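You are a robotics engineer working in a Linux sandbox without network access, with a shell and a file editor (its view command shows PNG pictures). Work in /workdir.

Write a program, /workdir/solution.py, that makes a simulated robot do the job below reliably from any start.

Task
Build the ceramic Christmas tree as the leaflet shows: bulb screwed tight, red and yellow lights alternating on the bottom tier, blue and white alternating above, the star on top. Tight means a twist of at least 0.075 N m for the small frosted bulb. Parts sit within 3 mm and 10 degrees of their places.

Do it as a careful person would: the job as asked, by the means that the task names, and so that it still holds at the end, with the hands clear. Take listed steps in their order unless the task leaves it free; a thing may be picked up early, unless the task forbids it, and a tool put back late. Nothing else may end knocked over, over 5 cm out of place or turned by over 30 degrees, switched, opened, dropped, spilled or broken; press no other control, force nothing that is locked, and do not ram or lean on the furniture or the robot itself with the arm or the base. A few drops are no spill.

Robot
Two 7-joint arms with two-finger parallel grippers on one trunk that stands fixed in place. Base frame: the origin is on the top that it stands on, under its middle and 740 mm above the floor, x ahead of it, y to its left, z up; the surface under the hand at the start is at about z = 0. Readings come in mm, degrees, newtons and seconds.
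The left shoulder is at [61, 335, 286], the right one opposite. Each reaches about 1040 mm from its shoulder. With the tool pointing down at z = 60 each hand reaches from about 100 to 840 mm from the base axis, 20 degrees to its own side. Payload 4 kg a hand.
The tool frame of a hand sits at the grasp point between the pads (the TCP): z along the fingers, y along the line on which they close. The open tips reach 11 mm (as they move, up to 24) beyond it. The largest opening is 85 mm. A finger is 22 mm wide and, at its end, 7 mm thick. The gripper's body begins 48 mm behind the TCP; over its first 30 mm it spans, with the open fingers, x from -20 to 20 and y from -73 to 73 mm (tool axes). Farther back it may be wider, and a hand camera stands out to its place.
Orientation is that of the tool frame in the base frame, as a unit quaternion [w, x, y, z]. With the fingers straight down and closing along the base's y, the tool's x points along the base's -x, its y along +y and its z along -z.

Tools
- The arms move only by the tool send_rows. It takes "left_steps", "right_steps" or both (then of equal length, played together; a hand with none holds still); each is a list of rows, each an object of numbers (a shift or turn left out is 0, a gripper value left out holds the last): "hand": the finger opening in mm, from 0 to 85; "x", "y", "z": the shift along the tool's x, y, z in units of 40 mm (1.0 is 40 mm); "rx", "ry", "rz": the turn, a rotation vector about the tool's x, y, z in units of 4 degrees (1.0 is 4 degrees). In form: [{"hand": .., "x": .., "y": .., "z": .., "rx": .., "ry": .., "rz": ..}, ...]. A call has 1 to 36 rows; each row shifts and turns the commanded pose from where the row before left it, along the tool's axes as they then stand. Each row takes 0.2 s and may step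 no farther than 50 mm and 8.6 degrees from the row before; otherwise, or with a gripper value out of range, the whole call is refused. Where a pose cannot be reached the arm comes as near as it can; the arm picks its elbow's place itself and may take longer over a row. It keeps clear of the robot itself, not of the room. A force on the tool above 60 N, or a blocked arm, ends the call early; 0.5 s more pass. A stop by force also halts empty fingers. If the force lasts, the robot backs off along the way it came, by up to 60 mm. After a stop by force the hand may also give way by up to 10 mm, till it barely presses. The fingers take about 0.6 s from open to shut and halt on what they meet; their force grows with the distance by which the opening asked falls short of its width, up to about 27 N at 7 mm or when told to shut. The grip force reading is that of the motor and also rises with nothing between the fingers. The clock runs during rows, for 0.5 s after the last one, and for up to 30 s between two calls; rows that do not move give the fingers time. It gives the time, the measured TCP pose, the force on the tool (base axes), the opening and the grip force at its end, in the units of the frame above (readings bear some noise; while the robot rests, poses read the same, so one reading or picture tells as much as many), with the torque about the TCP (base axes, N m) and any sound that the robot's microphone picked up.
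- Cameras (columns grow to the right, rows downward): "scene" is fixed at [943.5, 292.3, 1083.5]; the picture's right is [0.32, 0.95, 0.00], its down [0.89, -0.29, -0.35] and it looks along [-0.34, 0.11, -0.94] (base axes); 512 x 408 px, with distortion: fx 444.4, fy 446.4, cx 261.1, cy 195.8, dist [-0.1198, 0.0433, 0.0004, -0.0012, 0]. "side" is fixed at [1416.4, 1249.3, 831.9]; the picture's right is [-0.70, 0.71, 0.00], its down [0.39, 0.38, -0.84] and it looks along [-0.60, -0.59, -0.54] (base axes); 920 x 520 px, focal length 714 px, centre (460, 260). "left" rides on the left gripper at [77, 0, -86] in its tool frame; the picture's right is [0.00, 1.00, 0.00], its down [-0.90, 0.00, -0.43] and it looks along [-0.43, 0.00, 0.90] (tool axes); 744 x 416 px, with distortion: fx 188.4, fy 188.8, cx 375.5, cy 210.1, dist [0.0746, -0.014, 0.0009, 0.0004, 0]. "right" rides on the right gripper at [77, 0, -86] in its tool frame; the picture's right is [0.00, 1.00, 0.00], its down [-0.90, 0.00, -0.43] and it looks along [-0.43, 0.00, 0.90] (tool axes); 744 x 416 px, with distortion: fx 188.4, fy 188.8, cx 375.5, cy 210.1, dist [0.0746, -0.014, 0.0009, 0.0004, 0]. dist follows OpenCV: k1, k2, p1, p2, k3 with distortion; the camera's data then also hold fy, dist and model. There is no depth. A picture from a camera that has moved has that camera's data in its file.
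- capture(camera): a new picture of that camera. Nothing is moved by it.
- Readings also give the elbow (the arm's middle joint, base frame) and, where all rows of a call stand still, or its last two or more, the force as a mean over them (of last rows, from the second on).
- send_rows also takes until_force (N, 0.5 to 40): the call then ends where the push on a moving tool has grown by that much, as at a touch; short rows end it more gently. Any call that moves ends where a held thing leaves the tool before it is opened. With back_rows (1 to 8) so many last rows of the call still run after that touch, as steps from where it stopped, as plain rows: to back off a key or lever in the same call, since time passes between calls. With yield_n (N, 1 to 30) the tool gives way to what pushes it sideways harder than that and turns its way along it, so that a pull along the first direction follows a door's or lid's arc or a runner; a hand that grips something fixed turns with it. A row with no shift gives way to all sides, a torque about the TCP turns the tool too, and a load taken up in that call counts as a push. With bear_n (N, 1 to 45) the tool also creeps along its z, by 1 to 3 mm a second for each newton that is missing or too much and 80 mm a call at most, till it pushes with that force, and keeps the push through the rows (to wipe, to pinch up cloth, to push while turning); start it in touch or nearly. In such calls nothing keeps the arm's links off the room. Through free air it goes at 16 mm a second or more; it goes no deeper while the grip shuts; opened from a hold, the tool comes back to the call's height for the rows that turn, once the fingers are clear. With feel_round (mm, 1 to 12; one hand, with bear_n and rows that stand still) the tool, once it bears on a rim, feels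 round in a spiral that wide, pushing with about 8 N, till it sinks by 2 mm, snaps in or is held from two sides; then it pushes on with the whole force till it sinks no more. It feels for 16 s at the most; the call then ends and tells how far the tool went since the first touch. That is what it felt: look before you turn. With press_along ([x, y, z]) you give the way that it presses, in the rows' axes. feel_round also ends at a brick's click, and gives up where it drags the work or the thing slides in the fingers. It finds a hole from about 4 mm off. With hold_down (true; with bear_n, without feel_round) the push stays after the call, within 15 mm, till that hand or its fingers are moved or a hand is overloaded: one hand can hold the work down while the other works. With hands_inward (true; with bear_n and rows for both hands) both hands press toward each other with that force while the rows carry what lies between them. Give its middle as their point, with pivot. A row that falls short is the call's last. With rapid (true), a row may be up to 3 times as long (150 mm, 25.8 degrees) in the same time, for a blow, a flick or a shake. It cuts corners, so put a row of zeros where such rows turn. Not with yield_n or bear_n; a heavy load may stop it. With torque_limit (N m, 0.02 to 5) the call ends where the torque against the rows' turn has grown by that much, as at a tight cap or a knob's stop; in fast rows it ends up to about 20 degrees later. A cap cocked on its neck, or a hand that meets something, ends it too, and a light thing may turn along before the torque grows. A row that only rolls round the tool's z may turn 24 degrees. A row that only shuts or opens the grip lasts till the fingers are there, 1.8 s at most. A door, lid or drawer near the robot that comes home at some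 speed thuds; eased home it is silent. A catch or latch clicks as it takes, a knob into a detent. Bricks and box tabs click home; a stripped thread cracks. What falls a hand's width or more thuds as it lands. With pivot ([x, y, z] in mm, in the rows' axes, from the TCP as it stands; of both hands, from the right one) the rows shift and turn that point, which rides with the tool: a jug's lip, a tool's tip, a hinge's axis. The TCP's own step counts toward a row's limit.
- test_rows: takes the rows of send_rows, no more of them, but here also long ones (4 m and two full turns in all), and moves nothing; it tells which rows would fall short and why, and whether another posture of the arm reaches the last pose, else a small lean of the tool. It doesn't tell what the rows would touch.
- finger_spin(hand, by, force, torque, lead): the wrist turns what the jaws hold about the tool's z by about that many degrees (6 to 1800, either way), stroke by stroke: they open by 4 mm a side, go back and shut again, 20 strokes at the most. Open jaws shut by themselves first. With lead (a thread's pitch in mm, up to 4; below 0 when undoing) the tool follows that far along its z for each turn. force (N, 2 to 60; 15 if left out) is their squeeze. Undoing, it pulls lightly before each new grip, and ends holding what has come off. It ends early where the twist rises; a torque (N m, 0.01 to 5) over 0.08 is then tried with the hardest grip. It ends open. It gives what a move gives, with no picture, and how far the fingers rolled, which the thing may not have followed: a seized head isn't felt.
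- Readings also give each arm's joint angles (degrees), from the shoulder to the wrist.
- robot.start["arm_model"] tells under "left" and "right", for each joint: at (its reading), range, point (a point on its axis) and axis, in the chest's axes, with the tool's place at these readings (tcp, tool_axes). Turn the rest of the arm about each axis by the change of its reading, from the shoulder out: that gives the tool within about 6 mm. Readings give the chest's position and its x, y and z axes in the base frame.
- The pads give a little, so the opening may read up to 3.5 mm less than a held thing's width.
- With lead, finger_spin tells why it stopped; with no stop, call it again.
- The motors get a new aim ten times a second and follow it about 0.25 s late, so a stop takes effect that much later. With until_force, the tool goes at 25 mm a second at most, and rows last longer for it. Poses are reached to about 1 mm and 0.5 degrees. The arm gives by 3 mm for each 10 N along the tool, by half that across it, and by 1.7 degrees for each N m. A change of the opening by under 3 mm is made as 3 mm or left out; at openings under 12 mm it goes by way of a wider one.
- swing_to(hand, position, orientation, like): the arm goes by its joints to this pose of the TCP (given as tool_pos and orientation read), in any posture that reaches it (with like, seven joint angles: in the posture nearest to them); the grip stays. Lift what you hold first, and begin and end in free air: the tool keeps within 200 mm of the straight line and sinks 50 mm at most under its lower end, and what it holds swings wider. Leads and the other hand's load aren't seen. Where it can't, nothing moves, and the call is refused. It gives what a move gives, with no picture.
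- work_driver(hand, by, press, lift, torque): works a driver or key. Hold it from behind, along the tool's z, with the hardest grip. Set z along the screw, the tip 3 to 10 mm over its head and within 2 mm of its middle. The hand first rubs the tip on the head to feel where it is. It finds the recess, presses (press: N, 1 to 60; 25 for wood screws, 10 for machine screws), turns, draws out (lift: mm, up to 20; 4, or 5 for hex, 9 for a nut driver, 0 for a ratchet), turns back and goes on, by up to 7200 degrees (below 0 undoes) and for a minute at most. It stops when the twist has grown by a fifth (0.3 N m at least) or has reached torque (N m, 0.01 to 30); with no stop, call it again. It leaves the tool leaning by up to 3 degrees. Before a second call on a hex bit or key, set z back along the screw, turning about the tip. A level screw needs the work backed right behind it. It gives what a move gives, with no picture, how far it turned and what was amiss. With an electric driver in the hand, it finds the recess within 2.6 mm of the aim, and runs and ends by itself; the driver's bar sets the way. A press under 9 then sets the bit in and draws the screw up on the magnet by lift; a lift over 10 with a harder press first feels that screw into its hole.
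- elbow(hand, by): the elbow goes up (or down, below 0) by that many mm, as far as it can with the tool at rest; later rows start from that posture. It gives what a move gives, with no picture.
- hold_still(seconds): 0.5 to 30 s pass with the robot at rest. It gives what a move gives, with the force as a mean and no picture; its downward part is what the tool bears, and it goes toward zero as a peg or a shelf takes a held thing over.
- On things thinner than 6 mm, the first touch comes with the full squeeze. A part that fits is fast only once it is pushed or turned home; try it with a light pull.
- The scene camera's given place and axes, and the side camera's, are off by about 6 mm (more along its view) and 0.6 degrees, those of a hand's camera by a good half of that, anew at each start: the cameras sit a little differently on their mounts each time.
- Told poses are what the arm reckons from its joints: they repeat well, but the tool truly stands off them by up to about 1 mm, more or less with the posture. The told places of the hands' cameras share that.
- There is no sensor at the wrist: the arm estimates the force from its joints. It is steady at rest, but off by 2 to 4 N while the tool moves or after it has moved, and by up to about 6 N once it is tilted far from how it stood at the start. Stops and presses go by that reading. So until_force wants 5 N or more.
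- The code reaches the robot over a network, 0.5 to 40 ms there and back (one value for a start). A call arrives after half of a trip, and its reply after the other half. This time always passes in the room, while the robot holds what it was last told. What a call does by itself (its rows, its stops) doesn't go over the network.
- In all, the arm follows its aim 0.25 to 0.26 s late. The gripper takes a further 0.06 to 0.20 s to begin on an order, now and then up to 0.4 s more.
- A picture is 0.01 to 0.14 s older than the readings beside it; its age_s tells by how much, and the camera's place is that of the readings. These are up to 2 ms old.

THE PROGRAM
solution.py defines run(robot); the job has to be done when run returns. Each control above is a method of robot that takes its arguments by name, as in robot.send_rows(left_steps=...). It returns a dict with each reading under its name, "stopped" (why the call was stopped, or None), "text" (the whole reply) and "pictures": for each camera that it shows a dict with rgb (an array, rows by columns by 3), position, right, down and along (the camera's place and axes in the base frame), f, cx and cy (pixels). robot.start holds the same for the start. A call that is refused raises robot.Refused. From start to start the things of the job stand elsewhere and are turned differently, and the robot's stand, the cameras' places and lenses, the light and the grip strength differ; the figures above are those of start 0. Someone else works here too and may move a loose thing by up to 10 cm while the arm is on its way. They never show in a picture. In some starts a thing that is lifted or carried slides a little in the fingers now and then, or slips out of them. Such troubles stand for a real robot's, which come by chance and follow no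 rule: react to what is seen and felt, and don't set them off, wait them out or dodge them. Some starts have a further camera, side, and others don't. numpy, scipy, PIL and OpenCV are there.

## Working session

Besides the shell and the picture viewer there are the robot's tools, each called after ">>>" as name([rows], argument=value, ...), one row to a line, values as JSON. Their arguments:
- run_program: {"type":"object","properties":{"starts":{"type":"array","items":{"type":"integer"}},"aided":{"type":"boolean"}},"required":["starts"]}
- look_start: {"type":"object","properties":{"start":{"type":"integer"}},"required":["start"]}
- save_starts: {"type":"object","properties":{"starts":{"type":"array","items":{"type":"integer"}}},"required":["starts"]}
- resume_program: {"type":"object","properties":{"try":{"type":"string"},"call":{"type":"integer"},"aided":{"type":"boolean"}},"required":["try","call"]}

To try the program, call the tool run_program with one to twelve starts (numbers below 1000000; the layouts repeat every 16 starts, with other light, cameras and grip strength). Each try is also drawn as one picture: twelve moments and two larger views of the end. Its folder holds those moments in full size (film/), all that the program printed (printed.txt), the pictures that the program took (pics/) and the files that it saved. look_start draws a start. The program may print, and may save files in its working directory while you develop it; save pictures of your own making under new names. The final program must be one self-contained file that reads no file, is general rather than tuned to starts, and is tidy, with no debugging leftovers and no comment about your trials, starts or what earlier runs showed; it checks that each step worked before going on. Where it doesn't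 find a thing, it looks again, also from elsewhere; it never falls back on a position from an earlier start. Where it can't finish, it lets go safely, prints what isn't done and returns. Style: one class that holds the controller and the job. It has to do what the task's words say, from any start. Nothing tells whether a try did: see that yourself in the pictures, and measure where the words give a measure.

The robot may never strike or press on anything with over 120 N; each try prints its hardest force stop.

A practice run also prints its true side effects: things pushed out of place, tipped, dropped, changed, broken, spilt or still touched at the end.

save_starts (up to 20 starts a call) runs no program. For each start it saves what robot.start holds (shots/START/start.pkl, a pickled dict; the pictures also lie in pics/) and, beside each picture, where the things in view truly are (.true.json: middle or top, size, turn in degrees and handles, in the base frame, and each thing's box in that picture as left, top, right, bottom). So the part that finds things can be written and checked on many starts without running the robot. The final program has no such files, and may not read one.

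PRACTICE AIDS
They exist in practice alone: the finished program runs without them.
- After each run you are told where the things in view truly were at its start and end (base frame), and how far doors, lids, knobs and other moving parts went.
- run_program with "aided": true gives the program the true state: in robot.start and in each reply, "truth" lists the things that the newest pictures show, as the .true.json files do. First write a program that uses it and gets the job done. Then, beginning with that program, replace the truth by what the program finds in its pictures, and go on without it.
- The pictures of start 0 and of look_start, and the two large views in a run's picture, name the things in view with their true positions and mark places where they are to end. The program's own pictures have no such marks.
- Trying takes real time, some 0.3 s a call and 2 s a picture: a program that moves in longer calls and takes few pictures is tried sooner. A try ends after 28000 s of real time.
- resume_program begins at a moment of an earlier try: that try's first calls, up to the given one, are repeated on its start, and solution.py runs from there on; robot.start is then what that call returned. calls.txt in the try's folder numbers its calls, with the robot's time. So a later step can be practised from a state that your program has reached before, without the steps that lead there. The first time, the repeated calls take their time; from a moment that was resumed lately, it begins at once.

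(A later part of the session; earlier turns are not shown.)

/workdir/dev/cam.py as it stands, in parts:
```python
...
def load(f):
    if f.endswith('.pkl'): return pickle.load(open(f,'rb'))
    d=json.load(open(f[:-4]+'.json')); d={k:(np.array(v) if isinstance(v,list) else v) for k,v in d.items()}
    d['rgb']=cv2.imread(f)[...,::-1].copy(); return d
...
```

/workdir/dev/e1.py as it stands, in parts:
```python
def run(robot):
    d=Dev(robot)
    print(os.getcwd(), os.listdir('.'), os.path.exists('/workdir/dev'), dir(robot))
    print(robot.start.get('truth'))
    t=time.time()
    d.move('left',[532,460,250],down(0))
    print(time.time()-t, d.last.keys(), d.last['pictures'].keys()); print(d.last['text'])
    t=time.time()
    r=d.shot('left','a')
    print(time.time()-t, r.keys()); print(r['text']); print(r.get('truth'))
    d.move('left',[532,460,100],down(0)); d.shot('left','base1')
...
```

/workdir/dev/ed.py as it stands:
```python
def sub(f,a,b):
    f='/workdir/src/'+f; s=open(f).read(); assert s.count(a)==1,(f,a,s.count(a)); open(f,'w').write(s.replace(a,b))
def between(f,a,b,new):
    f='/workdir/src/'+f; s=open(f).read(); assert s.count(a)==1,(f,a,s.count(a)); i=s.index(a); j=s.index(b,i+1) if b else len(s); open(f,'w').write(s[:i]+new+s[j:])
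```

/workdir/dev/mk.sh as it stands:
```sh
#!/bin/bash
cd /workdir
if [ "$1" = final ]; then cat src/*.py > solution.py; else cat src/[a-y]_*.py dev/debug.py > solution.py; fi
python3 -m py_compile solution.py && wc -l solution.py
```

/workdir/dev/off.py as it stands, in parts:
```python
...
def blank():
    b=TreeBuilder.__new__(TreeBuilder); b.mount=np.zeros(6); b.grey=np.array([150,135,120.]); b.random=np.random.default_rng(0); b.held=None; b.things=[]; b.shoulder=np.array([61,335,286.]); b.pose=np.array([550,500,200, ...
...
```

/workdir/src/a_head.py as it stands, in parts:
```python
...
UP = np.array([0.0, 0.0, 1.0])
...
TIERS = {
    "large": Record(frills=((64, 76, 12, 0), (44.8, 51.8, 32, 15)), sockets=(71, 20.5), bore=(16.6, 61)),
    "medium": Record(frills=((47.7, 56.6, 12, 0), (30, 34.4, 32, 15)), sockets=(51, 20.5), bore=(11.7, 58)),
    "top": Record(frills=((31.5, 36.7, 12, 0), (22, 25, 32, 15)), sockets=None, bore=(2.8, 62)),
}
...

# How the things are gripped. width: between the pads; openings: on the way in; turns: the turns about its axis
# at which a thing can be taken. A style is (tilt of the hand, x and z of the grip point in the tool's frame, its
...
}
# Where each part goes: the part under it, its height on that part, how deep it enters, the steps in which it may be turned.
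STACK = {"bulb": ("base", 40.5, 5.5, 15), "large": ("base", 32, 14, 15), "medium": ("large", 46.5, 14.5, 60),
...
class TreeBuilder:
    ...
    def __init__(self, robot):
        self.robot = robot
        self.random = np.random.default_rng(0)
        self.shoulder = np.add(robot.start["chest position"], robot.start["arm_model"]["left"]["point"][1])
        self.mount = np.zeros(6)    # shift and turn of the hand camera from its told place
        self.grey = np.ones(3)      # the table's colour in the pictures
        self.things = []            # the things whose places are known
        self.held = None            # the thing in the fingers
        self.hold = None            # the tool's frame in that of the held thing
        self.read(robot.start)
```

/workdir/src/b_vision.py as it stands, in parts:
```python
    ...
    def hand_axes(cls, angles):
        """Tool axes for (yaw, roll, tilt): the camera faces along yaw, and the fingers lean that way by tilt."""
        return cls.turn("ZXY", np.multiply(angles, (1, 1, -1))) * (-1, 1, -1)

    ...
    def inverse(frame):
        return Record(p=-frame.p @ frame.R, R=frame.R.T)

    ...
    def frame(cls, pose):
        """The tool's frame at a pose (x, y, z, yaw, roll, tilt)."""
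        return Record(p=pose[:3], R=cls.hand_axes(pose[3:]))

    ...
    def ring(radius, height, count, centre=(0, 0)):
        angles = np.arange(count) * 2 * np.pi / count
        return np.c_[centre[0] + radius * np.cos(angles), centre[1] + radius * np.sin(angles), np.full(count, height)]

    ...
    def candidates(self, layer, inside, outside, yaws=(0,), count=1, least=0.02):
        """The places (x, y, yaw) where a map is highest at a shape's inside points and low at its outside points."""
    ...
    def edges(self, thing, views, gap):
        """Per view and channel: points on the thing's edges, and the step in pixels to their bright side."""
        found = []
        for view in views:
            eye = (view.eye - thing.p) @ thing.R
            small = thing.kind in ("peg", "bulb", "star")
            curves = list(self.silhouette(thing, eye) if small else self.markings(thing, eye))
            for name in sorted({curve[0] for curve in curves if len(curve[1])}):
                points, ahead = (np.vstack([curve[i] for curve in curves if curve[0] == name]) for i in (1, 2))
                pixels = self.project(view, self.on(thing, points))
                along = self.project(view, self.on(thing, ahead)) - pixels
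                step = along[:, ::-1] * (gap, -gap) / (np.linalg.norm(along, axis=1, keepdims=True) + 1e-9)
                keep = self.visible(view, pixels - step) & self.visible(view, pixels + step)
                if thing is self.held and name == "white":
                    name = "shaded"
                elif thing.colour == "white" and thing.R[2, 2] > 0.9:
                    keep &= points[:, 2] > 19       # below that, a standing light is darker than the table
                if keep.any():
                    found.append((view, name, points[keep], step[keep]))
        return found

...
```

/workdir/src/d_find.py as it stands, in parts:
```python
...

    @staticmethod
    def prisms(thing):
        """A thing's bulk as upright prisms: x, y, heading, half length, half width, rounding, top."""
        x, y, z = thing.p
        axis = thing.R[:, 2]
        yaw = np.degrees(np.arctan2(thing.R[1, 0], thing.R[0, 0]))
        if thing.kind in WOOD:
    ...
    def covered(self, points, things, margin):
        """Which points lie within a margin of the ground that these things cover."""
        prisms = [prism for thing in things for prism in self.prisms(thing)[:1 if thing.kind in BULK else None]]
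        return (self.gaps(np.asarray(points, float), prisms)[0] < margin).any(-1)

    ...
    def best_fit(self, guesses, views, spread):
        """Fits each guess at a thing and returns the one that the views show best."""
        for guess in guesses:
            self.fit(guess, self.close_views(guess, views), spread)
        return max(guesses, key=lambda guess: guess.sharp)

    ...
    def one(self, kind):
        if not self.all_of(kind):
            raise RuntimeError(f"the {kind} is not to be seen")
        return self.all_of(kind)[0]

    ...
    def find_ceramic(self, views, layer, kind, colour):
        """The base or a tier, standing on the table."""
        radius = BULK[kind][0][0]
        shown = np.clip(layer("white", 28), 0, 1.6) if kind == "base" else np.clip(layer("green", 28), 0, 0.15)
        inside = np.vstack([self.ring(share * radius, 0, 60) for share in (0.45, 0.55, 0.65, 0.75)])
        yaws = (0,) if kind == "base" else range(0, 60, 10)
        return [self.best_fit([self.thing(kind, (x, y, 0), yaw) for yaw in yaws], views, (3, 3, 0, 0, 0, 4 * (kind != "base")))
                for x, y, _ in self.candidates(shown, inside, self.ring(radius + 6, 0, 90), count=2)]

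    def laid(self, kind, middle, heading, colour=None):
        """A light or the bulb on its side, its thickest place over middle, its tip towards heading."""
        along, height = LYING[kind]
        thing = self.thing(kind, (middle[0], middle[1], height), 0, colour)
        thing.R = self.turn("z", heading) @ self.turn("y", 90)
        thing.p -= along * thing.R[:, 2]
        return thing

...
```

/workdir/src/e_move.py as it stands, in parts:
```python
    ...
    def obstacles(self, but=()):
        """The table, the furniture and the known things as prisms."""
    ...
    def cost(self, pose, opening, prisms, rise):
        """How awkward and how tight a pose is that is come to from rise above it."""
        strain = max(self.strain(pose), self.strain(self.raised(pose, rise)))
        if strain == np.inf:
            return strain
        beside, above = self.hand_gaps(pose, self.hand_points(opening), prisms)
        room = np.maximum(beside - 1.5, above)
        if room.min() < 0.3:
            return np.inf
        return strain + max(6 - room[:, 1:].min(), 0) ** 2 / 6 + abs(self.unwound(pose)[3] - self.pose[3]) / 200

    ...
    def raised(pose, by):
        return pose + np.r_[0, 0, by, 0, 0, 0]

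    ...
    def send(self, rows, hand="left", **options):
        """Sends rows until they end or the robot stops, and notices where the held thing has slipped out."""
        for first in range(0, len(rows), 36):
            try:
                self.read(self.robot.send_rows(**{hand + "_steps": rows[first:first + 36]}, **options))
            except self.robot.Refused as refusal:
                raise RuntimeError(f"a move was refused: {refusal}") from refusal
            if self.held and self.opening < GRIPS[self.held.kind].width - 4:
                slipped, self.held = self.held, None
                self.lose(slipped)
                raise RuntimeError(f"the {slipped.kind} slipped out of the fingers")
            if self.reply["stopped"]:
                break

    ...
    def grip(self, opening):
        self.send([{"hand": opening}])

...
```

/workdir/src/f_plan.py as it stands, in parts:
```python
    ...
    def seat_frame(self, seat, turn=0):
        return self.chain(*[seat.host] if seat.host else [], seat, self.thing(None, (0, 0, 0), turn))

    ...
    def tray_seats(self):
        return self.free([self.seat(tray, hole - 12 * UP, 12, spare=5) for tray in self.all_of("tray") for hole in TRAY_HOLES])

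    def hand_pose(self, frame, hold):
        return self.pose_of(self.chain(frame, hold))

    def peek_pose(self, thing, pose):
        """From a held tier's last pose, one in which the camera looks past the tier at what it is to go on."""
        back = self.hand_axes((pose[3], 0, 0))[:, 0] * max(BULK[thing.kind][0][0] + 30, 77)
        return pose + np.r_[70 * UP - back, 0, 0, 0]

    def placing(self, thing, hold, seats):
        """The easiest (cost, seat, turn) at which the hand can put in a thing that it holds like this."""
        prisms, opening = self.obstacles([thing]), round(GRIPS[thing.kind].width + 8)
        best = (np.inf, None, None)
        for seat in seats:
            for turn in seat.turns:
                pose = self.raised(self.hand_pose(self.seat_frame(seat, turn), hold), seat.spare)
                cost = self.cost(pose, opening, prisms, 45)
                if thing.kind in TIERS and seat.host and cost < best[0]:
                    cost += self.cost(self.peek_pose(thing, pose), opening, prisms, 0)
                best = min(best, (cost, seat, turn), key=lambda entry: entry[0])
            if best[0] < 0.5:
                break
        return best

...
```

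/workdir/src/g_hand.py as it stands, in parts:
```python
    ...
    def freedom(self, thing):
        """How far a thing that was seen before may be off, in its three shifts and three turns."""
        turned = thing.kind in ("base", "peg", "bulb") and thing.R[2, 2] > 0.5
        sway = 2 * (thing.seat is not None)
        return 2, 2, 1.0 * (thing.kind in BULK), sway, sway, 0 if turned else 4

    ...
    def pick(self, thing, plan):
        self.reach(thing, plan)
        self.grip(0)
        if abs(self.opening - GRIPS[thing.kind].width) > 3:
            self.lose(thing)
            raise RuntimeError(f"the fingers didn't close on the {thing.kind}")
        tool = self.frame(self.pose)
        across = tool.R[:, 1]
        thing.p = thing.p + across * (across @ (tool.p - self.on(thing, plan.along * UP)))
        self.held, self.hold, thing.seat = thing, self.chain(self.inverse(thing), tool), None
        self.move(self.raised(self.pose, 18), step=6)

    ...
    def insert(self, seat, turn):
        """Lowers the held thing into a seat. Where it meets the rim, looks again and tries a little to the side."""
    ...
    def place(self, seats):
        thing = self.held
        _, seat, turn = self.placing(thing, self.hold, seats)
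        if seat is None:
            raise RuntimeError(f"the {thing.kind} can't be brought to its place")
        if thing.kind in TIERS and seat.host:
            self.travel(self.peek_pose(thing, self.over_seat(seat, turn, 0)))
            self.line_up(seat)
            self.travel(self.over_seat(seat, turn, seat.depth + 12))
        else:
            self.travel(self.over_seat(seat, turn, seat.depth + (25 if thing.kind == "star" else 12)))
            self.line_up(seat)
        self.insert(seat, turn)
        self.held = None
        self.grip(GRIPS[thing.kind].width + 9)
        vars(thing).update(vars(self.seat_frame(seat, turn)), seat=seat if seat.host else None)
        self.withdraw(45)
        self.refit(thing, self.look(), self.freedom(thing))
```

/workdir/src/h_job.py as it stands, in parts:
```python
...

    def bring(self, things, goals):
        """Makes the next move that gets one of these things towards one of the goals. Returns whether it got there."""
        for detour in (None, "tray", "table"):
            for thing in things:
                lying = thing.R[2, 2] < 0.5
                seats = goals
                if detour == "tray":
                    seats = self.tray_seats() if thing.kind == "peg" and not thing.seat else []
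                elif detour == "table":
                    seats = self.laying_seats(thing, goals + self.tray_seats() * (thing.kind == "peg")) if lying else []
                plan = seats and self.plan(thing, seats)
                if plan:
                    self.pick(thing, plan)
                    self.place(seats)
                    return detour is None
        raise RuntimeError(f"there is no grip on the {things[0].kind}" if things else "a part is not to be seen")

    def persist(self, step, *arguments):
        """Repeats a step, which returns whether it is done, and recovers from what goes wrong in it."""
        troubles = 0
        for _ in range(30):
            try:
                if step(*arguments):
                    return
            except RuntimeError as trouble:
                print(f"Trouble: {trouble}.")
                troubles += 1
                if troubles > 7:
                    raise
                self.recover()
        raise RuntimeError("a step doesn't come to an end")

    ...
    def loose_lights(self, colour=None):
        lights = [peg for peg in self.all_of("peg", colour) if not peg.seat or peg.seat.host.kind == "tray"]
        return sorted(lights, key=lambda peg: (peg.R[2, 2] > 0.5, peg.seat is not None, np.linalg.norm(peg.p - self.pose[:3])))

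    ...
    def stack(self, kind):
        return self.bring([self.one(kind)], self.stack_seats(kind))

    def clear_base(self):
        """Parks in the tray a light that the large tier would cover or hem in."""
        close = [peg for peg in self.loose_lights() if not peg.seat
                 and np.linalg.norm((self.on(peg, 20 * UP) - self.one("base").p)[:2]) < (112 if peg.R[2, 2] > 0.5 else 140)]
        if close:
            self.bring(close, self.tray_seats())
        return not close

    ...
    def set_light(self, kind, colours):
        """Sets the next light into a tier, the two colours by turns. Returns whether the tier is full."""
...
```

View /workdir/v/a.png

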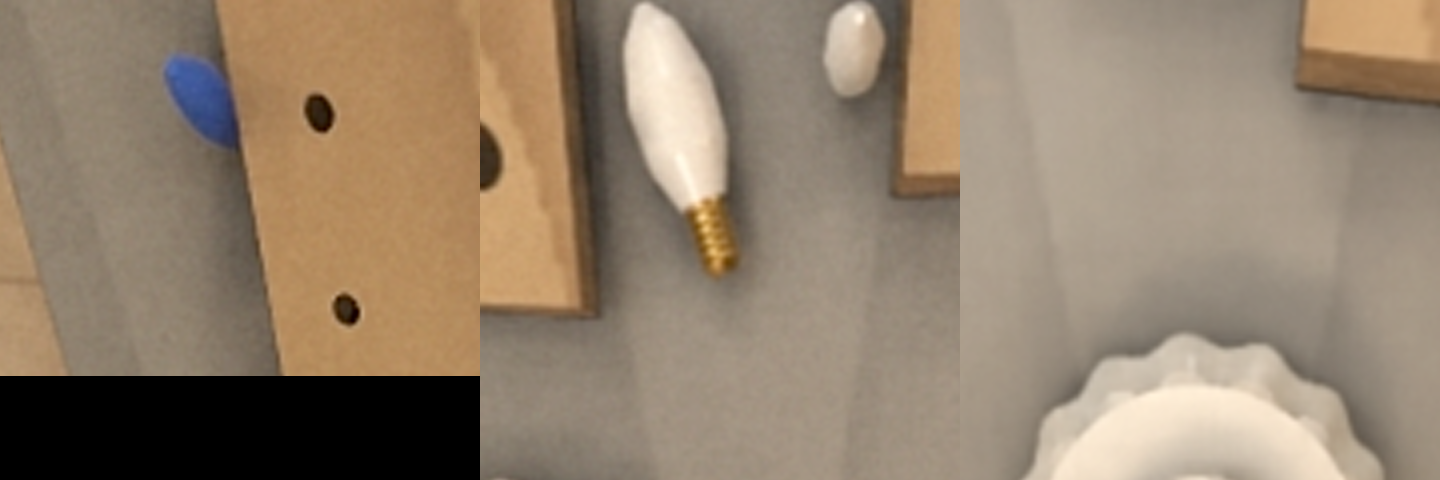

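```bash
cd /workdir && cat > /tmp/e.py <<'E'
import sys; sys.path.insert(0,'/workdir/dev')
from ed import *
between('a_head.py','# How the things are gripped.','# Where each part goes','''# How the things are gripped. spares: by how much the fingers open wider than the thing on their way in; turns: the
# turns about its axis at which it can be taken. A style is (tilt of the hand against the thing, x and z of the grip
# point in the tool's frame, its place along the thing's axis, the width there). There are styles for an upright
# thing, for standing up a lying one, and for shifting a lying one.
LEANS = ((0, 0), (-14, -2), (14, 2), (-24, -4), (24, 4), (-32, -4), (32, 4))
ACROSS = ((90, 0), (-90, 0), (90, -7), (90, 7), (-90, -7), (-90, 7), (65, -7), (-65, 7), (115, 7), (-115, -7))
ALL_ROUND = range(0, 360, 15)
GRIPS = {
    "peg": Record(spares=(12, 7), turns=ALL_ROUND,
                  upright=[(tilt, x, 18, 22.5, 12.4) for tilt, x in LEANS + ((0, -7), (0, 7), (-14, 6), (14, -6))],
                  standing_up=[(tilt, -7.5, 20.4, 22, 12.4) for tilt in (40, 32, 50)],
                  shifting=[(tilt, x, 19.5 if tilt % 90 == 0 else 21, 21, 12.4) for tilt, x in ACROSS]),
    "bulb": Record(spares=(14, 7), turns=ALL_ROUND, upright=[(tilt, x, 15, 34, 21.6) for tilt, x in LEANS],
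                   standing_up=[(tilt, -4.5, 18, 34, 21.6) for tilt in (40, 32, 50)],
                   shifting=[(tilt, x, 17, 34, 21.6) for tilt, x in ACROSS] + [(90, -5, 16, 8, 11.5), (-90, 5, 16, 8, 11.5)]),
    "star": Record(spares=(15,), turns=(0, 180), upright=[(tilt, 0, 17, 37, 12.8) for tilt, _ in LEANS[:5]]),
    "large": Record(spares=(20,), turns=ALL_ROUND, upright=[(tilt, 0, 14, 54, 52) for tilt, _ in LEANS[:3]]),
    "medium": Record(spares=(20,), turns=ALL_ROUND, upright=[(tilt, 0, 15, 53, 38.8) for tilt, _ in LEANS[:3]]),
    "top": Record(spares=(20,), turns=ALL_ROUND, upright=[(tilt, 0, 16, 54, 17.6) for tilt, _ in LEANS[:3]]),
}
''')
sub('a_head.py','''        self.hold = None            # the tool's frame in that of the held thing
''','''        self.hold = None            # the tool's frame in that of the held thing
        self.width = 0              # the opening with which it is held
        self.lost_at = None         # where a thing last went missing
''')
sub('e_move.py','self.opening < GRIPS[self.held.kind].width - 4','self.opening < self.width - 4')
sub('e_move.py','room = np.maximum(beside - 1.5, above)','room = np.maximum(beside - 1.5, 2.5 * above)')
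between('f_plan.py','    def placing(self',None,'''    def placing(self, thing, hold, width, seats):
        """The easiest (cost, seat, turn) at which the hand can put in a thing that it holds like this."""
        prisms, opening = self.obstacles([thing]), round(width + 8)
        best = (np.inf, None, None)
        for seat in seats:
            for turn in seat.turns:
                pose = self.raised(self.hand_pose(self.seat_frame(seat, turn), hold), seat.spare)
                cost = self.cost(pose, opening, prisms, 45)
                if thing.kind in TIERS and seat.host and cost < best[0]:
                    cost += self.cost(self.peek_pose(thing, pose), opening, prisms, 0)
                best = min(best, (cost, seat, turn), key=lambda entry: entry[0])
            if best[0] < 0.8:
                break
        return best

    def taking(self, thing, style, prisms):
        """The easiest way to take a thing in this style."""
        tilt, x, z, along, width = style
        axes = self.hand_axes((0, 0, tilt))
        turns = GRIPS[thing.kind].turns if self.upright(thing) else (0 if tilt > 0 else 180,)
        holds = [self.chain(self.thing(None, (0, 0, 0), turn), Record(p=along * UP - axes @ (x, 0, z), R=axes)) for turn in turns]
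        best = Record(cost=np.inf)
        for tightness, spare in enumerate(GRIPS[thing.kind].spares):
            for hold in holds if best.cost > 2 else ():
                cost = tightness + self.cost(self.hand_pose(thing, hold), round(width + spare), prisms, 55)
                if cost < best.cost:
                    best = Record(cost=cost, hold=hold, along=along, width=width, opening=width + spare)
        return best

    def plan(self, thing, seats):
        """The easiest grip on a thing with which it can also be put in one of the seats, or None."""
        grips, prisms = GRIPS[thing.kind], self.obstacles([thing])
        styles = grips.upright if self.upright(thing) else grips.standing_up if self.upright(seats[0]) else grips.shifting
        best = Record(cost=np.inf)
        for rank, style in enumerate(styles):
            if best.cost < 1 + 0.5 * rank:
                break
            option = self.taking(thing, style, prisms)
            option.cost += 0.5 * rank
            if option.cost < best.cost:
                option.cost += self.placing(thing, option.hold, option.width, seats)[0]
                best = min(best, option, key=lambda option: option.cost)
        return best if best.cost < np.inf else None

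    def laying_seats(self, thing):
        """Clear places on the table, near a lying thing, from which it could be stood up with ease."""
        spots = np.array([(x, y, 0) for x in range(460, 701, 30) for y in range(120, 801, 30)], float)
        spots = spots[~self.covered(spots, [other for other in self.things if other is not thing], 45)]
        prisms, seats = self.obstacles([thing]), []
        for spot, heading in product(sorted(spots, key=lambda spot: np.linalg.norm(spot - thing.p)), range(0, 360, 30)):
            laid = self.laid(thing.kind, spot, heading)
            if self.taking(laid, GRIPS[thing.kind].standing_up[0], prisms).cost < 1.5:
                seats.append(self.seat(None, laid.p, 0, 180, R=laid.R))
                if len(seats) == 6:
                    break
        return seats
''')
sub('b_vision.py','''    @staticmethod
    def chain(''','''    @staticmethod
    def upright(frame):
        return frame.R[2, 2] > 0.7

    @staticmethod
    def chain(''')
sub('b_vision.py','thing.R[2, 2] > 0.9:','self.upright(thing):')
sub('g_hand.py','thing.R[2, 2] > 0.5','self.upright(thing)')
sub('g_hand.py','abs(self.opening - GRIPS[thing.kind].width) > 3','abs(self.opening - plan.width) > 3')
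sub('g_hand.py','self.held, self.hold, thing.seat = thing, self.chain(self.inverse(thing), tool), None','self.held, self.hold, self.width, thing.seat = thing, self.chain(self.inverse(thing), tool), self.opening, None')
sub('g_hand.py','self.placing(thing, self.hold, seats)','self.placing(thing, self.hold, self.width, seats)')
sub('g_hand.py','self.grip(GRIPS[thing.kind].width + 9)','self.grip(self.width + 8)')
between('h_job.py','    def bring(self','    def persist','''    def moves(self, things, goals):
        """The moves (thing, seats) that may get one of these things towards the goals, the most direct first."""
        for thing in things:
            yield thing, goals
        for thing in things:
            if thing.kind == "peg" and not thing.seat:
                yield thing, self.tray_seats()
        for thing in things:
            if not self.upright(thing):
                yield thing, self.laying_seats(thing)
        for thing, peg in product(things, self.loose_lights()):
            if not peg.seat and 0 < np.linalg.norm(peg.p - thing.p) < 80:
                yield peg, self.tray_seats()

    def bring(self, things, goals):
        """Makes the next move that gets one of these things towards one of the goals. Returns whether it got there."""
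        for thing, seats in self.moves(things, goals):
            plan = seats and self.plan(thing, seats)
            if plan:
                self.pick(thing, plan)
                self.place(seats)
                return seats is goals
        raise RuntimeError(f"there is no grip on the {things[0].kind}" if things else "a part is not to be seen")

''')
sub('h_job.py','(peg.R[2, 2] > 0.5, ','(self.upright(peg), ')
sub('h_job.py','112 if peg.R[2, 2] > 0.5 else 140','112 if self.upright(peg) else 140')
between('d_find.py','        yaws = (0,) if kind','    def laid','''        turn = 4 * (kind != "base")
        found = []
        for x, y, _ in self.candidates(shown, inside, self.ring(radius + 6, 0, 90), count=2):
            best = self.thing(kind, (x, y, 0))
            for spread, step in ((3, 10), (1.5, 15)):
                guesses = [self.chain(best, self.thing(None, (0, 0, 0), yaw)) for yaw in range(0, 60 if turn else 1, step)]
                best = self.best_fit([self.thing(kind, guess.p, self.heading(guess.R[:, 0])) for guess in guesses],
                                     views, (spread, spread, 0, 0, 0, turn))
            found.append(best)
        return found

''')
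E
python3 /tmp/e.py
cat > dev/t8.py <<'E'
from off import *
for s in map(int,sys.argv[1:]):
    b=blank(); b.mount,b.grey,F=pickle.load(open(f'data/found{s}.pkl','rb')); b.things=F
    out=[]; t0=time.time()
    def pick(t,plan): b.cur=t,plan
    def place(seats):
        t,plan=b.cur; lying=not b.upright(t)
        c,seat,turn=b.placing(t,plan.hold,plan.width,seats); pose=b.hand_pose(t,plan.hold); to=seat.host.kind if seat.host else 'table'
        if plan.cost>4 or lying or to=='tray': out.append(f"{(t.colour or t.kind)}{'L'*int(lying)}>{to} t{pose[5]:.0f} o{plan.opening:.0f} c{plan.cost:.1f}/{c:.1f}")
        vars(t).update(vars(b.seat_frame(seat,turn)),seat=seat if seat.host else None)
    b.pick,b.place=pick,place
    try:
        while not b.stack('bulb'): pass
        while not b.clear_base(): pass
        b.stack('large')
        while not b.set_light('large',('yellow','red')): pass
        b.stack('medium')
        while not b.set_light('medium',('white','blue')): pass
        b.stack('top'); b.stack('star')
    except RuntimeError as e: out.append(str(e))
    print(s,f'{time.time()-t0:.0f}s',' | '.join(out),flush=True)
E
export OMP_NUM_THREADS=1; (timeout 400 python3 dev/t8.py 0 1 2 3 4 5 6 7 > /tmp/a.txt 2>&1 & timeout 400 python3 dev/t8.py 8 9 10 11 12 13 14 15 > /tmp/b.txt 2>&1; wait); cat /tmp/a.txt /tmp/b.txt; dev/mk.sh
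```

```text
0 22s bulbL>table t-0 o36 c1.1/0.3 | bulbL>base t-50 o36 c1.0/0.2 | blue>tray t-0 o24 c0.5/0.5 | white>medium t-14 o24 c5.7/2.3 | blue>medium t-24 o24 c4.5/0.8
1 20s bulbL>table t-0 o36 c0.7/0.5 | bulbL>base t-50 o36 c1.5/0.2 | yellow>tray t-0 o24 c0.5/0.5 | red>tray t-0 o24 c0.4/0.4 | blue>medium t-0 o24 c8.2/0.4 | blue>medium t24 o24 c6.8/0.6 | the top is not to be seen
2 21s bulbL>table t-0 o36 c0.4/0.3 | bulbL>base t-50 o36 c1.2/0.2 | blue>medium t24 o24 c7.7/0.6
3 24s bulbL>table t-0 o26 c5.8/0.5 | bulbL>base t-50 o36 c1.5/0.1 | blue>tray t-0 o24 c0.0/0.0 | yellow>large t-14 o19 c5.6/0.9 | redL>table t-25 o24 c6.1/1.5 | redL>large t-58 o24 c3.6/2.7 | white>medium t14 o24 c4.4/1.8 | white>medium t-24 o24 c6.0/1.3 | blue>medium t-0 o24 c5.4/0.3
4 22s bulbL>table t-0 o36 c1.0/0.5 | bulbL>base t-50 o36 c1.0/0.2 | white>tray t-0 o24 c0.7/0.6 | yellow>tray t-0 o24 c0.2/0.2 | yellow>tray t-0 o24 c0.5/0.5 | blue>medium t24 o24 c6.8/0.6 | the top is not to be seen
5 17s bulbL>base t-50 o36 c0.5/0.2 | red>tray t-0 o24 c0.3/0.3 | red>large t-0 o24 c8.8/0.3
6 20s bulbL>table t-0 o36 c0.9/0.3 | bulbL>base t-50 o36 c0.6/0.2 | white>tray t-0 o24 c0.0/0.0 | yellow>tray t-0 o24 c0.2/0.2 | blue>medium t24 o24 c7.2/0.6
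7 18s bulbL>table t-0 o36 c2.8/0.5 | bulbL>base t-50 o36 c0.6/0.2 | redL>table t-0 o24 c3.1/0.5 | redL>large t-58 o24 c3.9/3.0 | blue>medium t24 o24 c4.5/0.5
8 18s bulbL>table t-0 o36 c1.1/0.6 | bulbL>base t-50 o36 c0.5/0.2 | white>tray t-0 o24 c0.9/0.6
9 16s bulbL>table t-0 o36 c0.7/0.5 | bulbL>base t-50 o36 c1.9/0.4 | yellow>tray t-0 o24 c0.0/0.0 | white>tray t-14 o24 c0.7/0.2 | blue>medium t14 o24 c7.1/2.2
10 17s bulbL>table t-0 o36 c1.2/0.5 | bulbL>base t-50 o36 c0.7/0.2 | yellow>tray t-0 o24 c0.1/0.0
11 24s bulbL>table t-0 o29 c3.4/0.8 | bulbL>base t-50 o36 c1.5/0.1 | white>tray t-0 o24 c0.0/0.0 | yellow>tray t14 o24 c1.4/0.3 | yellowL>table t-0 o24 c0.6/0.2 | yellowL>large t-50 o24 c6.0/4.8 | blue>medium t24 o24 c4.9/0.6
12 22s bulbL>base t-40 o36 c2.1/0.2 | yellow>large t-0 o19 c4.8/1.2
13 18s bulbL>base t-40 o36 c2.9/0.3 | red>tray t-0 o24 c0.0/0.0 | whiteL>table t-0 o24 c2.9/0.5 | whiteL>medium t-58 o24 c3.5/2.6 | blue>medium t24 o24 c6.6/0.6
14 20s bulbL>table t-0 o36 c0.8/0.6 | bulbL>base t-50 o36 c0.9/0.1 | whiteL>medium t-58 o24 c3.7/2.7 | blueL>table t-0 o24 c1.7/0.3 | blueL>tray t-50 o24 c6.1/4.8 | the top is not to be seen
15 16s bulbL>base t-40 o36 c3.7/0.2 | white>medium t-0 o24 c5.3/0.1 | the top is not to be seen
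1264 solution.py
```

>>> run_program(starts=[5,0], aided=true)

```text
start 5: the program ran to its end; ended at 556 s after 305 calls; force stops 0; side effects: none; picture: runs/013_start5/film.png
truly, at the start (base frame, mm): white tree base middle [559.0, 481.0, 23.0], turned 72.0 degrees; large tree tier middle [520.0, 101.0, 31.0], turned -167.0 degrees; red peg light middle [457.0, 691.0, 18.0], turned -64.0 degrees; yellow peg light middle [409.0, 610.0, 18.0], turned -134.0 degrees; red peg light middle [457.0, 459.0, 18.0], turned -106.0 degrees; yellow peg light middle [690.0, 542.0, 18.0], turned -149.0 degrees; red peg light middle [681.0, 662.0, 18.0], turned -106.0 degrees; yellow peg light middle [489.0, 794.0, 18.0], turned -80.0 degrees; medium tree tier middle [635.0, 292.0, 29.0], turned 92.0 degrees; blue peg light middle [432.0, 723.0, 18.0], turned -58.0 degrees; white peg light middle [671.0, 426.0, 18.0], turned -158.0 degrees; blue peg light middle [697.0, 835.0, 18.0], turned 121.0 degrees; white peg light middle [453.0, 539.0, 18.0], turned 108.0 degrees; blue peg light middle [722.0, 634.0, 18.0], turned -106.0 degrees; white peg light middle [467.0, 756.0, 18.0], turned 17.0 degrees; pointed tree top middle [452.0, 342.0, 31.0], turned 100.0 degrees
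truly, at the end (base frame, mm): white tree base middle [559.0, 481.0, 23.0], turned 71.0 degrees; large tree tier middle [560.0, 480.0, 63.0], turned -165.0 degrees; red peg light middle [579.0, 549.0, 60.0], turned -3.0 degrees; yellow peg light middle [510.0, 531.0, 60.0], turned -13.0 degrees; red peg light middle [610.0, 430.0, 60.0], turned 149.0 degrees; yellow peg light middle [629.0, 498.0, 60.0], turned -74.0 degrees; red peg light middle [491.0, 462.0, 60.0], turned 88.0 degrees; yellow peg light middle [542.0, 412.0, 60.0], turned -141.0 degrees; medium tree tier middle [561.0, 481.0, 107.0], turned 71.0 degrees; blue peg light middle [511.0, 471.0, 106.0], turned 0.0 degrees; white peg light middle [527.0, 519.0, 106.0], turned -131.0 degrees; blue peg light middle [577.0, 529.0, 106.0], turned 163.0 degrees; white peg light middle [544.0, 433.0, 106.0], turned 61.0 degrees; blue peg light middle [594.0, 443.0, 106.0], turned -168.0 degrees; white peg light middle [611.0, 491.0, 106.0], turned 75.0 degrees; pointed tree top middle [562.0, 481.0, 152.0], turned 101.0 degrees
um seen 0.65/1.6 d [-0.1 -0.1  0.1] [-0.1  0.2  0. ] err [-1.  -0.8  0.8] truetilt 0
[482|258]     poke at [0.7 1.2 9.9] True
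[482|259]   v64 held bluepeg seen 0.81/1.1 d [0.9 0.  0.3] [-0.   1.9  0. ] err [-1.6 -1.  -0.6] truetilt 7 w 12.5
[482|259]   v64 refit medium seen 0.66/1.5 d [-0.2  0.2  0.6] [ 0.   0.5 -0. ] err [-1.  -0.6  1.3] truetilt 0
[488|262]     poke at [-1.4  0.7 -1.9] False
[491|265]   v65 refit bluepeg seen 0.98/1.9 d [0.2 1.1 0. ] [ 0.4  1.3 -0. ] err [-1.  -0.1  1.8] truetilt 0
[491|265] PICK bluepeg [696.7 835.    0. ]  pose [ 694.  833.   41. -150.    0.  -24.] cost 3.7 open 24.4
[495|267]   v66 refit bluepeg seen 1.00/2.4 d [-0.6 -0.5  0. ] [0. 0. 0.] err [-0.9 -0.5  0. ] truetilt 0
[505|273]   v67 held bluepeg seen 0.94/1.7 d [-0.4  0.2  0.6] [-0.2 -1.5 -0. ] err [-0.4 -0.3 -0.7] truetilt 1 w 12.5
[505|273]   v67 refit medium seen 0.88/1.9 d [0.7 2.4 0.5] [ 1.1  0.5 -1.8] err [-1.   1.2  1.8] truetilt 0
[505|273]   insert medium [ 575.  523.  132. -109.   -2.  -26.] j [ 24.  44.  56.  95. -23.  44. -39.]
[510|275]     poke at [ 1.2 -0.3 -2.9] False
[512|278]   v68 refit bluepeg seen 1.00/2.6 d [ 0.8  0.4 -0. ] [-0.3  0.  -0. ] err [ 0.2 -0.   2.3] truetilt 0
[512|278] PICK top [452.  341.7   0. ]  pose [ 452.  342.   70. -109.    0.   -0.] cost 0.0 open 37.6
[515|280]   v69 refit top seen 0.89/2.1 d [-0.2 -0.3  0.2] [ 0.   0.  -0.4] err [-0.2 -0.5  0.2] truetilt 0
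[524|286]   v70 held top seen 1.00/2.9 d [ 0.4 -0.  -0.6] [ 0. -0.  0.] err [ 0.2 -0.1  0.7] truetilt 2 w 18.2
[524|286]   v70 refit medium seen 0.70/1.8 d [ 0.6  0.  -1.4] [-0.7  1.4  0.2] err [ 0.3 -0.4  0.4] truetilt 0
[526|287]   insert medium [ 565.  480.  193. -109.   -2.    1.] j [ 11.  41.  52.  76. -30.  79. -32.]
[530|289]     poke at [-0.4 -0.   0.9] False
[534|292]   v71 refit top seen 0.97/2.6 d [-0.3 -0.5 -0.5] [ 0.1 -2.3 -0.5] err [-0.4 -1.2  0.4] truetilt 0
[534|292] PICK star [540.1 718.5  10. ]  pose [540. 719.  64. -87.  -0.   0.] cost 0.1 open 27.8
[537|294]   v72 refit star seen 1.00/2.1 d [-0.2 -0.3  0. ] [ 0.6 -0.3  0.7] 
[546|300]   v73 held star seen 0.51/1.0 d [-1.9  0.1  2.5] [-0.3 -2.7  0. ]  w 12.9
[546|300]   v73 refit top seen 0.93/2.5 d [ 0.3  0.  -0.6] [-0.3 -0.2  0.3] err [-0.2 -1.  -0.2] truetilt 0
[546|300]   insert top [ 562.  479.  227. -109.   -0.   -3.] j [ 11.  37.  52.  74. -28.  82. -33.]
[551|302]     poke at [-0.1 -0.3 -2.3] False
[554|305]   v74 refit star seen 1.00/2.3 d [0.6 1.8 0. ] [ 0.2 -0.2 -0.1] 
[556|306] END cpu 51

start 0: the program ran to its end; ended at 586 s after 322 calls; force stops 0; side effects: none; picture: runs/013_start0/film.png
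truly, at the start (base frame, mm): white tree base middle [532.0, 460.0, 23.0], turned 81.0 degrees; large tree tier middle [551.0, 87.0, 31.0], turned 116.0 degrees; red peg light middle [431.0, 517.0, 18.0], turned -16.0 degrees; yellow peg light middle [615.0, 845.0, 18.0], turned -97.0 degrees; red peg light middle [482.0, 579.0, 18.0], turned -79.0 degrees; yellow peg light middle [711.0, 495.0, 18.0], turned 82.0 degrees; red peg light middle [466.0, 783.0, 18.0], turned 57.0 degrees; yellow peg light middle [690.0, 461.0, 18.0], turned 4.0 degrees; medium tree tier middle [648.0, 283.0, 29.0], turned 106.0 degrees; blue peg light middle [534.0, 358.0, 18.0], turned 169.0 degrees; white peg light middle [473.0, 746.0, 18.0], turned 178.0 degrees; blue peg light middle [713.0, 837.0, 18.0], turned -55.0 degrees; white peg light middle [692.0, 649.0, 18.0], turned 158.0 degrees; blue peg light middle [741.0, 545.0, 18.0], turned -157.0 degrees; white peg light middle [741.0, 454.0, 18.0], turned -99.0 degrees; pointed tree top middle [455.0, 273.0, 31.0], turned 47.0 degrees
truly, at the end (base frame, mm): white tree base middle [533.0, 461.0, 23.0], turned 77.0 degrees; large tree tier middle [533.0, 461.0, 63.0], turned 121.0 degrees; red peg light middle [569.0, 523.0, 60.0], turned -15.0 degrees; yellow peg light middle [499.0, 399.0, 60.0], turned 67.0 degrees; red peg light middle [570.0, 399.0, 60.0], turned 147.0 degrees; yellow peg light middle [605.0, 461.0, 60.0], turned 144.0 degrees; red peg light middle [462.0, 460.0, 60.0], turned 117.0 degrees; yellow peg light middle [497.0, 521.0, 60.0], turned 35.0 degrees; medium tree tier middle [535.0, 461.0, 107.0], turned 119.0 degrees; blue peg light middle [484.0, 462.0, 106.0], turned -133.0 degrees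; white peg light middle [509.0, 417.0, 106.0], turned 117.0 degrees; blue peg light middle [559.0, 416.0, 106.0], turned -161.0 degrees; white peg light middle [510.0, 505.0, 106.0], turned -85.0 degrees; blue peg light middle [560.0, 505.0, 106.0], turned -158.0 degrees; white peg light middle [586.0, 460.0, 106.0], turned -115.0 degrees; pointed tree top middle [534.0, 459.0, 152.0], turned 59.0 degrees
 poke at [ 0.1 -1.3  8.8] True
[522|277]   v68 held bluepeg seen 0.56/0.8 d [ 0. -0.  0.] [ 0.1 -0.  -0. ] err [-3.9 -1.1 -0.6] truetilt 1 w 12.4
[522|277]   v68 refit medium seen 0.65/1.6 d [-0.1  0.1 -0. ] [-0.1 -0.  -0.1] err [-1.  -0.8  1.3] truetilt 0
[526|280]     poke at [3.3 0.5 9.1] True
[526|281]   v69 held bluepeg seen 0.58/0.8 d [-1.2 -0.  -0.6] [-0.1 -2.2  0. ] err [-3.9 -2.   0.5] truetilt 1 w 12.4
[526|281]   v69 refit medium seen 0.62/1.5 d [ 0.  -0.1 -0.1] [-0.1 -0.1  0.2] err [-1.  -0.9  1.2] truetilt 0
[530|284]     poke at [2.7 1.8 9.9] True
[530|285]   v70 held bluepeg seen 0.60/0.9 d [0.7 0.1 0.4] [-0.1  1.5  0. ] err [-3.3 -1.3 -0.2] truetilt 3 w 12.4
[530|285]   v70 refit medium seen 0.60/1.5 d [-0.1  0.1  0.3] [ 0.1  0.1 -0.3] err [-1.  -0.9  1.5] truetilt 0
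[534|288]     poke at [-0.   3.1  9.1] True
[534|289]   v71 held bluepeg seen 0.55/0.8 d [ 1.  -0.   0.4] [ 0.1  2.3 -0. ] err [-3.8 -1.4 -0.8] truetilt 1 w 12.4
[534|289]   v71 refit medium seen 0.61/1.5 d [ 0.  -0.1 -0. ] [-0.1  0.1  0.1] err [-0.9 -0.9  1.5] truetilt 0
[540|292]     poke at [-2.4  2.1 -2.4] True
[542|295]   v72 refit bluepeg seen 0.93/1.7 d [-2.2  2.1  0. ] [ 0.1  3.1 -0. ] err [-2.1 -1.6  1.9] truetilt 0
[542|295] PICK top [454.9 272.1   0. ]  pose [ 455.  272.   70. -178.    0.   -0.] cost 0.1 open 37.6
[544|297]   v73 refit top seen 0.94/2.2 d [-0.5 -0.1 -0.2] [0. 0. 0.] err [-0.6 -1.  -0.2] truetilt 0
[554|303]   v74 held top seen 0.93/2.5 d [ 0.8  0.1 -0.4] [0.1 0.4 0.1] err [-0.9 -0.6 -0.2] truetilt 1 w 17.2
[554|303]   v74 refit medium seen 0.71/1.8 d [ 1.3  0.5 -1. ] [ 1.2 -1.8 -1.8] err [-0.5 -2.   0.5] truetilt 0
[555|304]   insert medium [ 534.  458.  195. -166.   -1.   -2.] j [-8. 28. 11. 87. -5. 64.  5.]
[560|306]     poke at [ 0.5  0.2 -0.3] False
[563|309]   v75 refit top seen 0.92/2.4 d [-0.  -0.8 -0.5] [-1.   1.  -0.1] err [-0.1 -1.1  0.5] truetilt 0
[563|309] PICK star [545.6 700.6  10. ]  pose [546. 701.  64. -86.  -0.   0.] cost 0.5 open 27.8
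[567|311]   v76 refit star seen 1.00/2.1 d [ 0.5 -0.9 -0. ] [ 0.  -0.4 -0.3] 
[577|317]   v77 held star seen 1.00/2.3 d [0.4 0.1 0.5] [-0.1  0.5  0. ]  w 12.8
[577|317]   v77 refit top seen 0.93/2.5 d [ 0.5  0.2 -0.6] [-0.2  0.3 -0. ] err [ 0.5 -0.8 -0.1] truetilt 0
[577|317]   insert top [534. 459. 226. -61.   0.   1.] j [  8.  29.  37.  81. -17.  75. -89.]
[582|319]     poke at [ 0.8  0.  -0.8] False
[585|322]   v78 refit star seen 1.00/2.6 d [-0.1  0.3  0. ] [-0.2 -0.2  0.3] 
[586|323] END cpu 49
```

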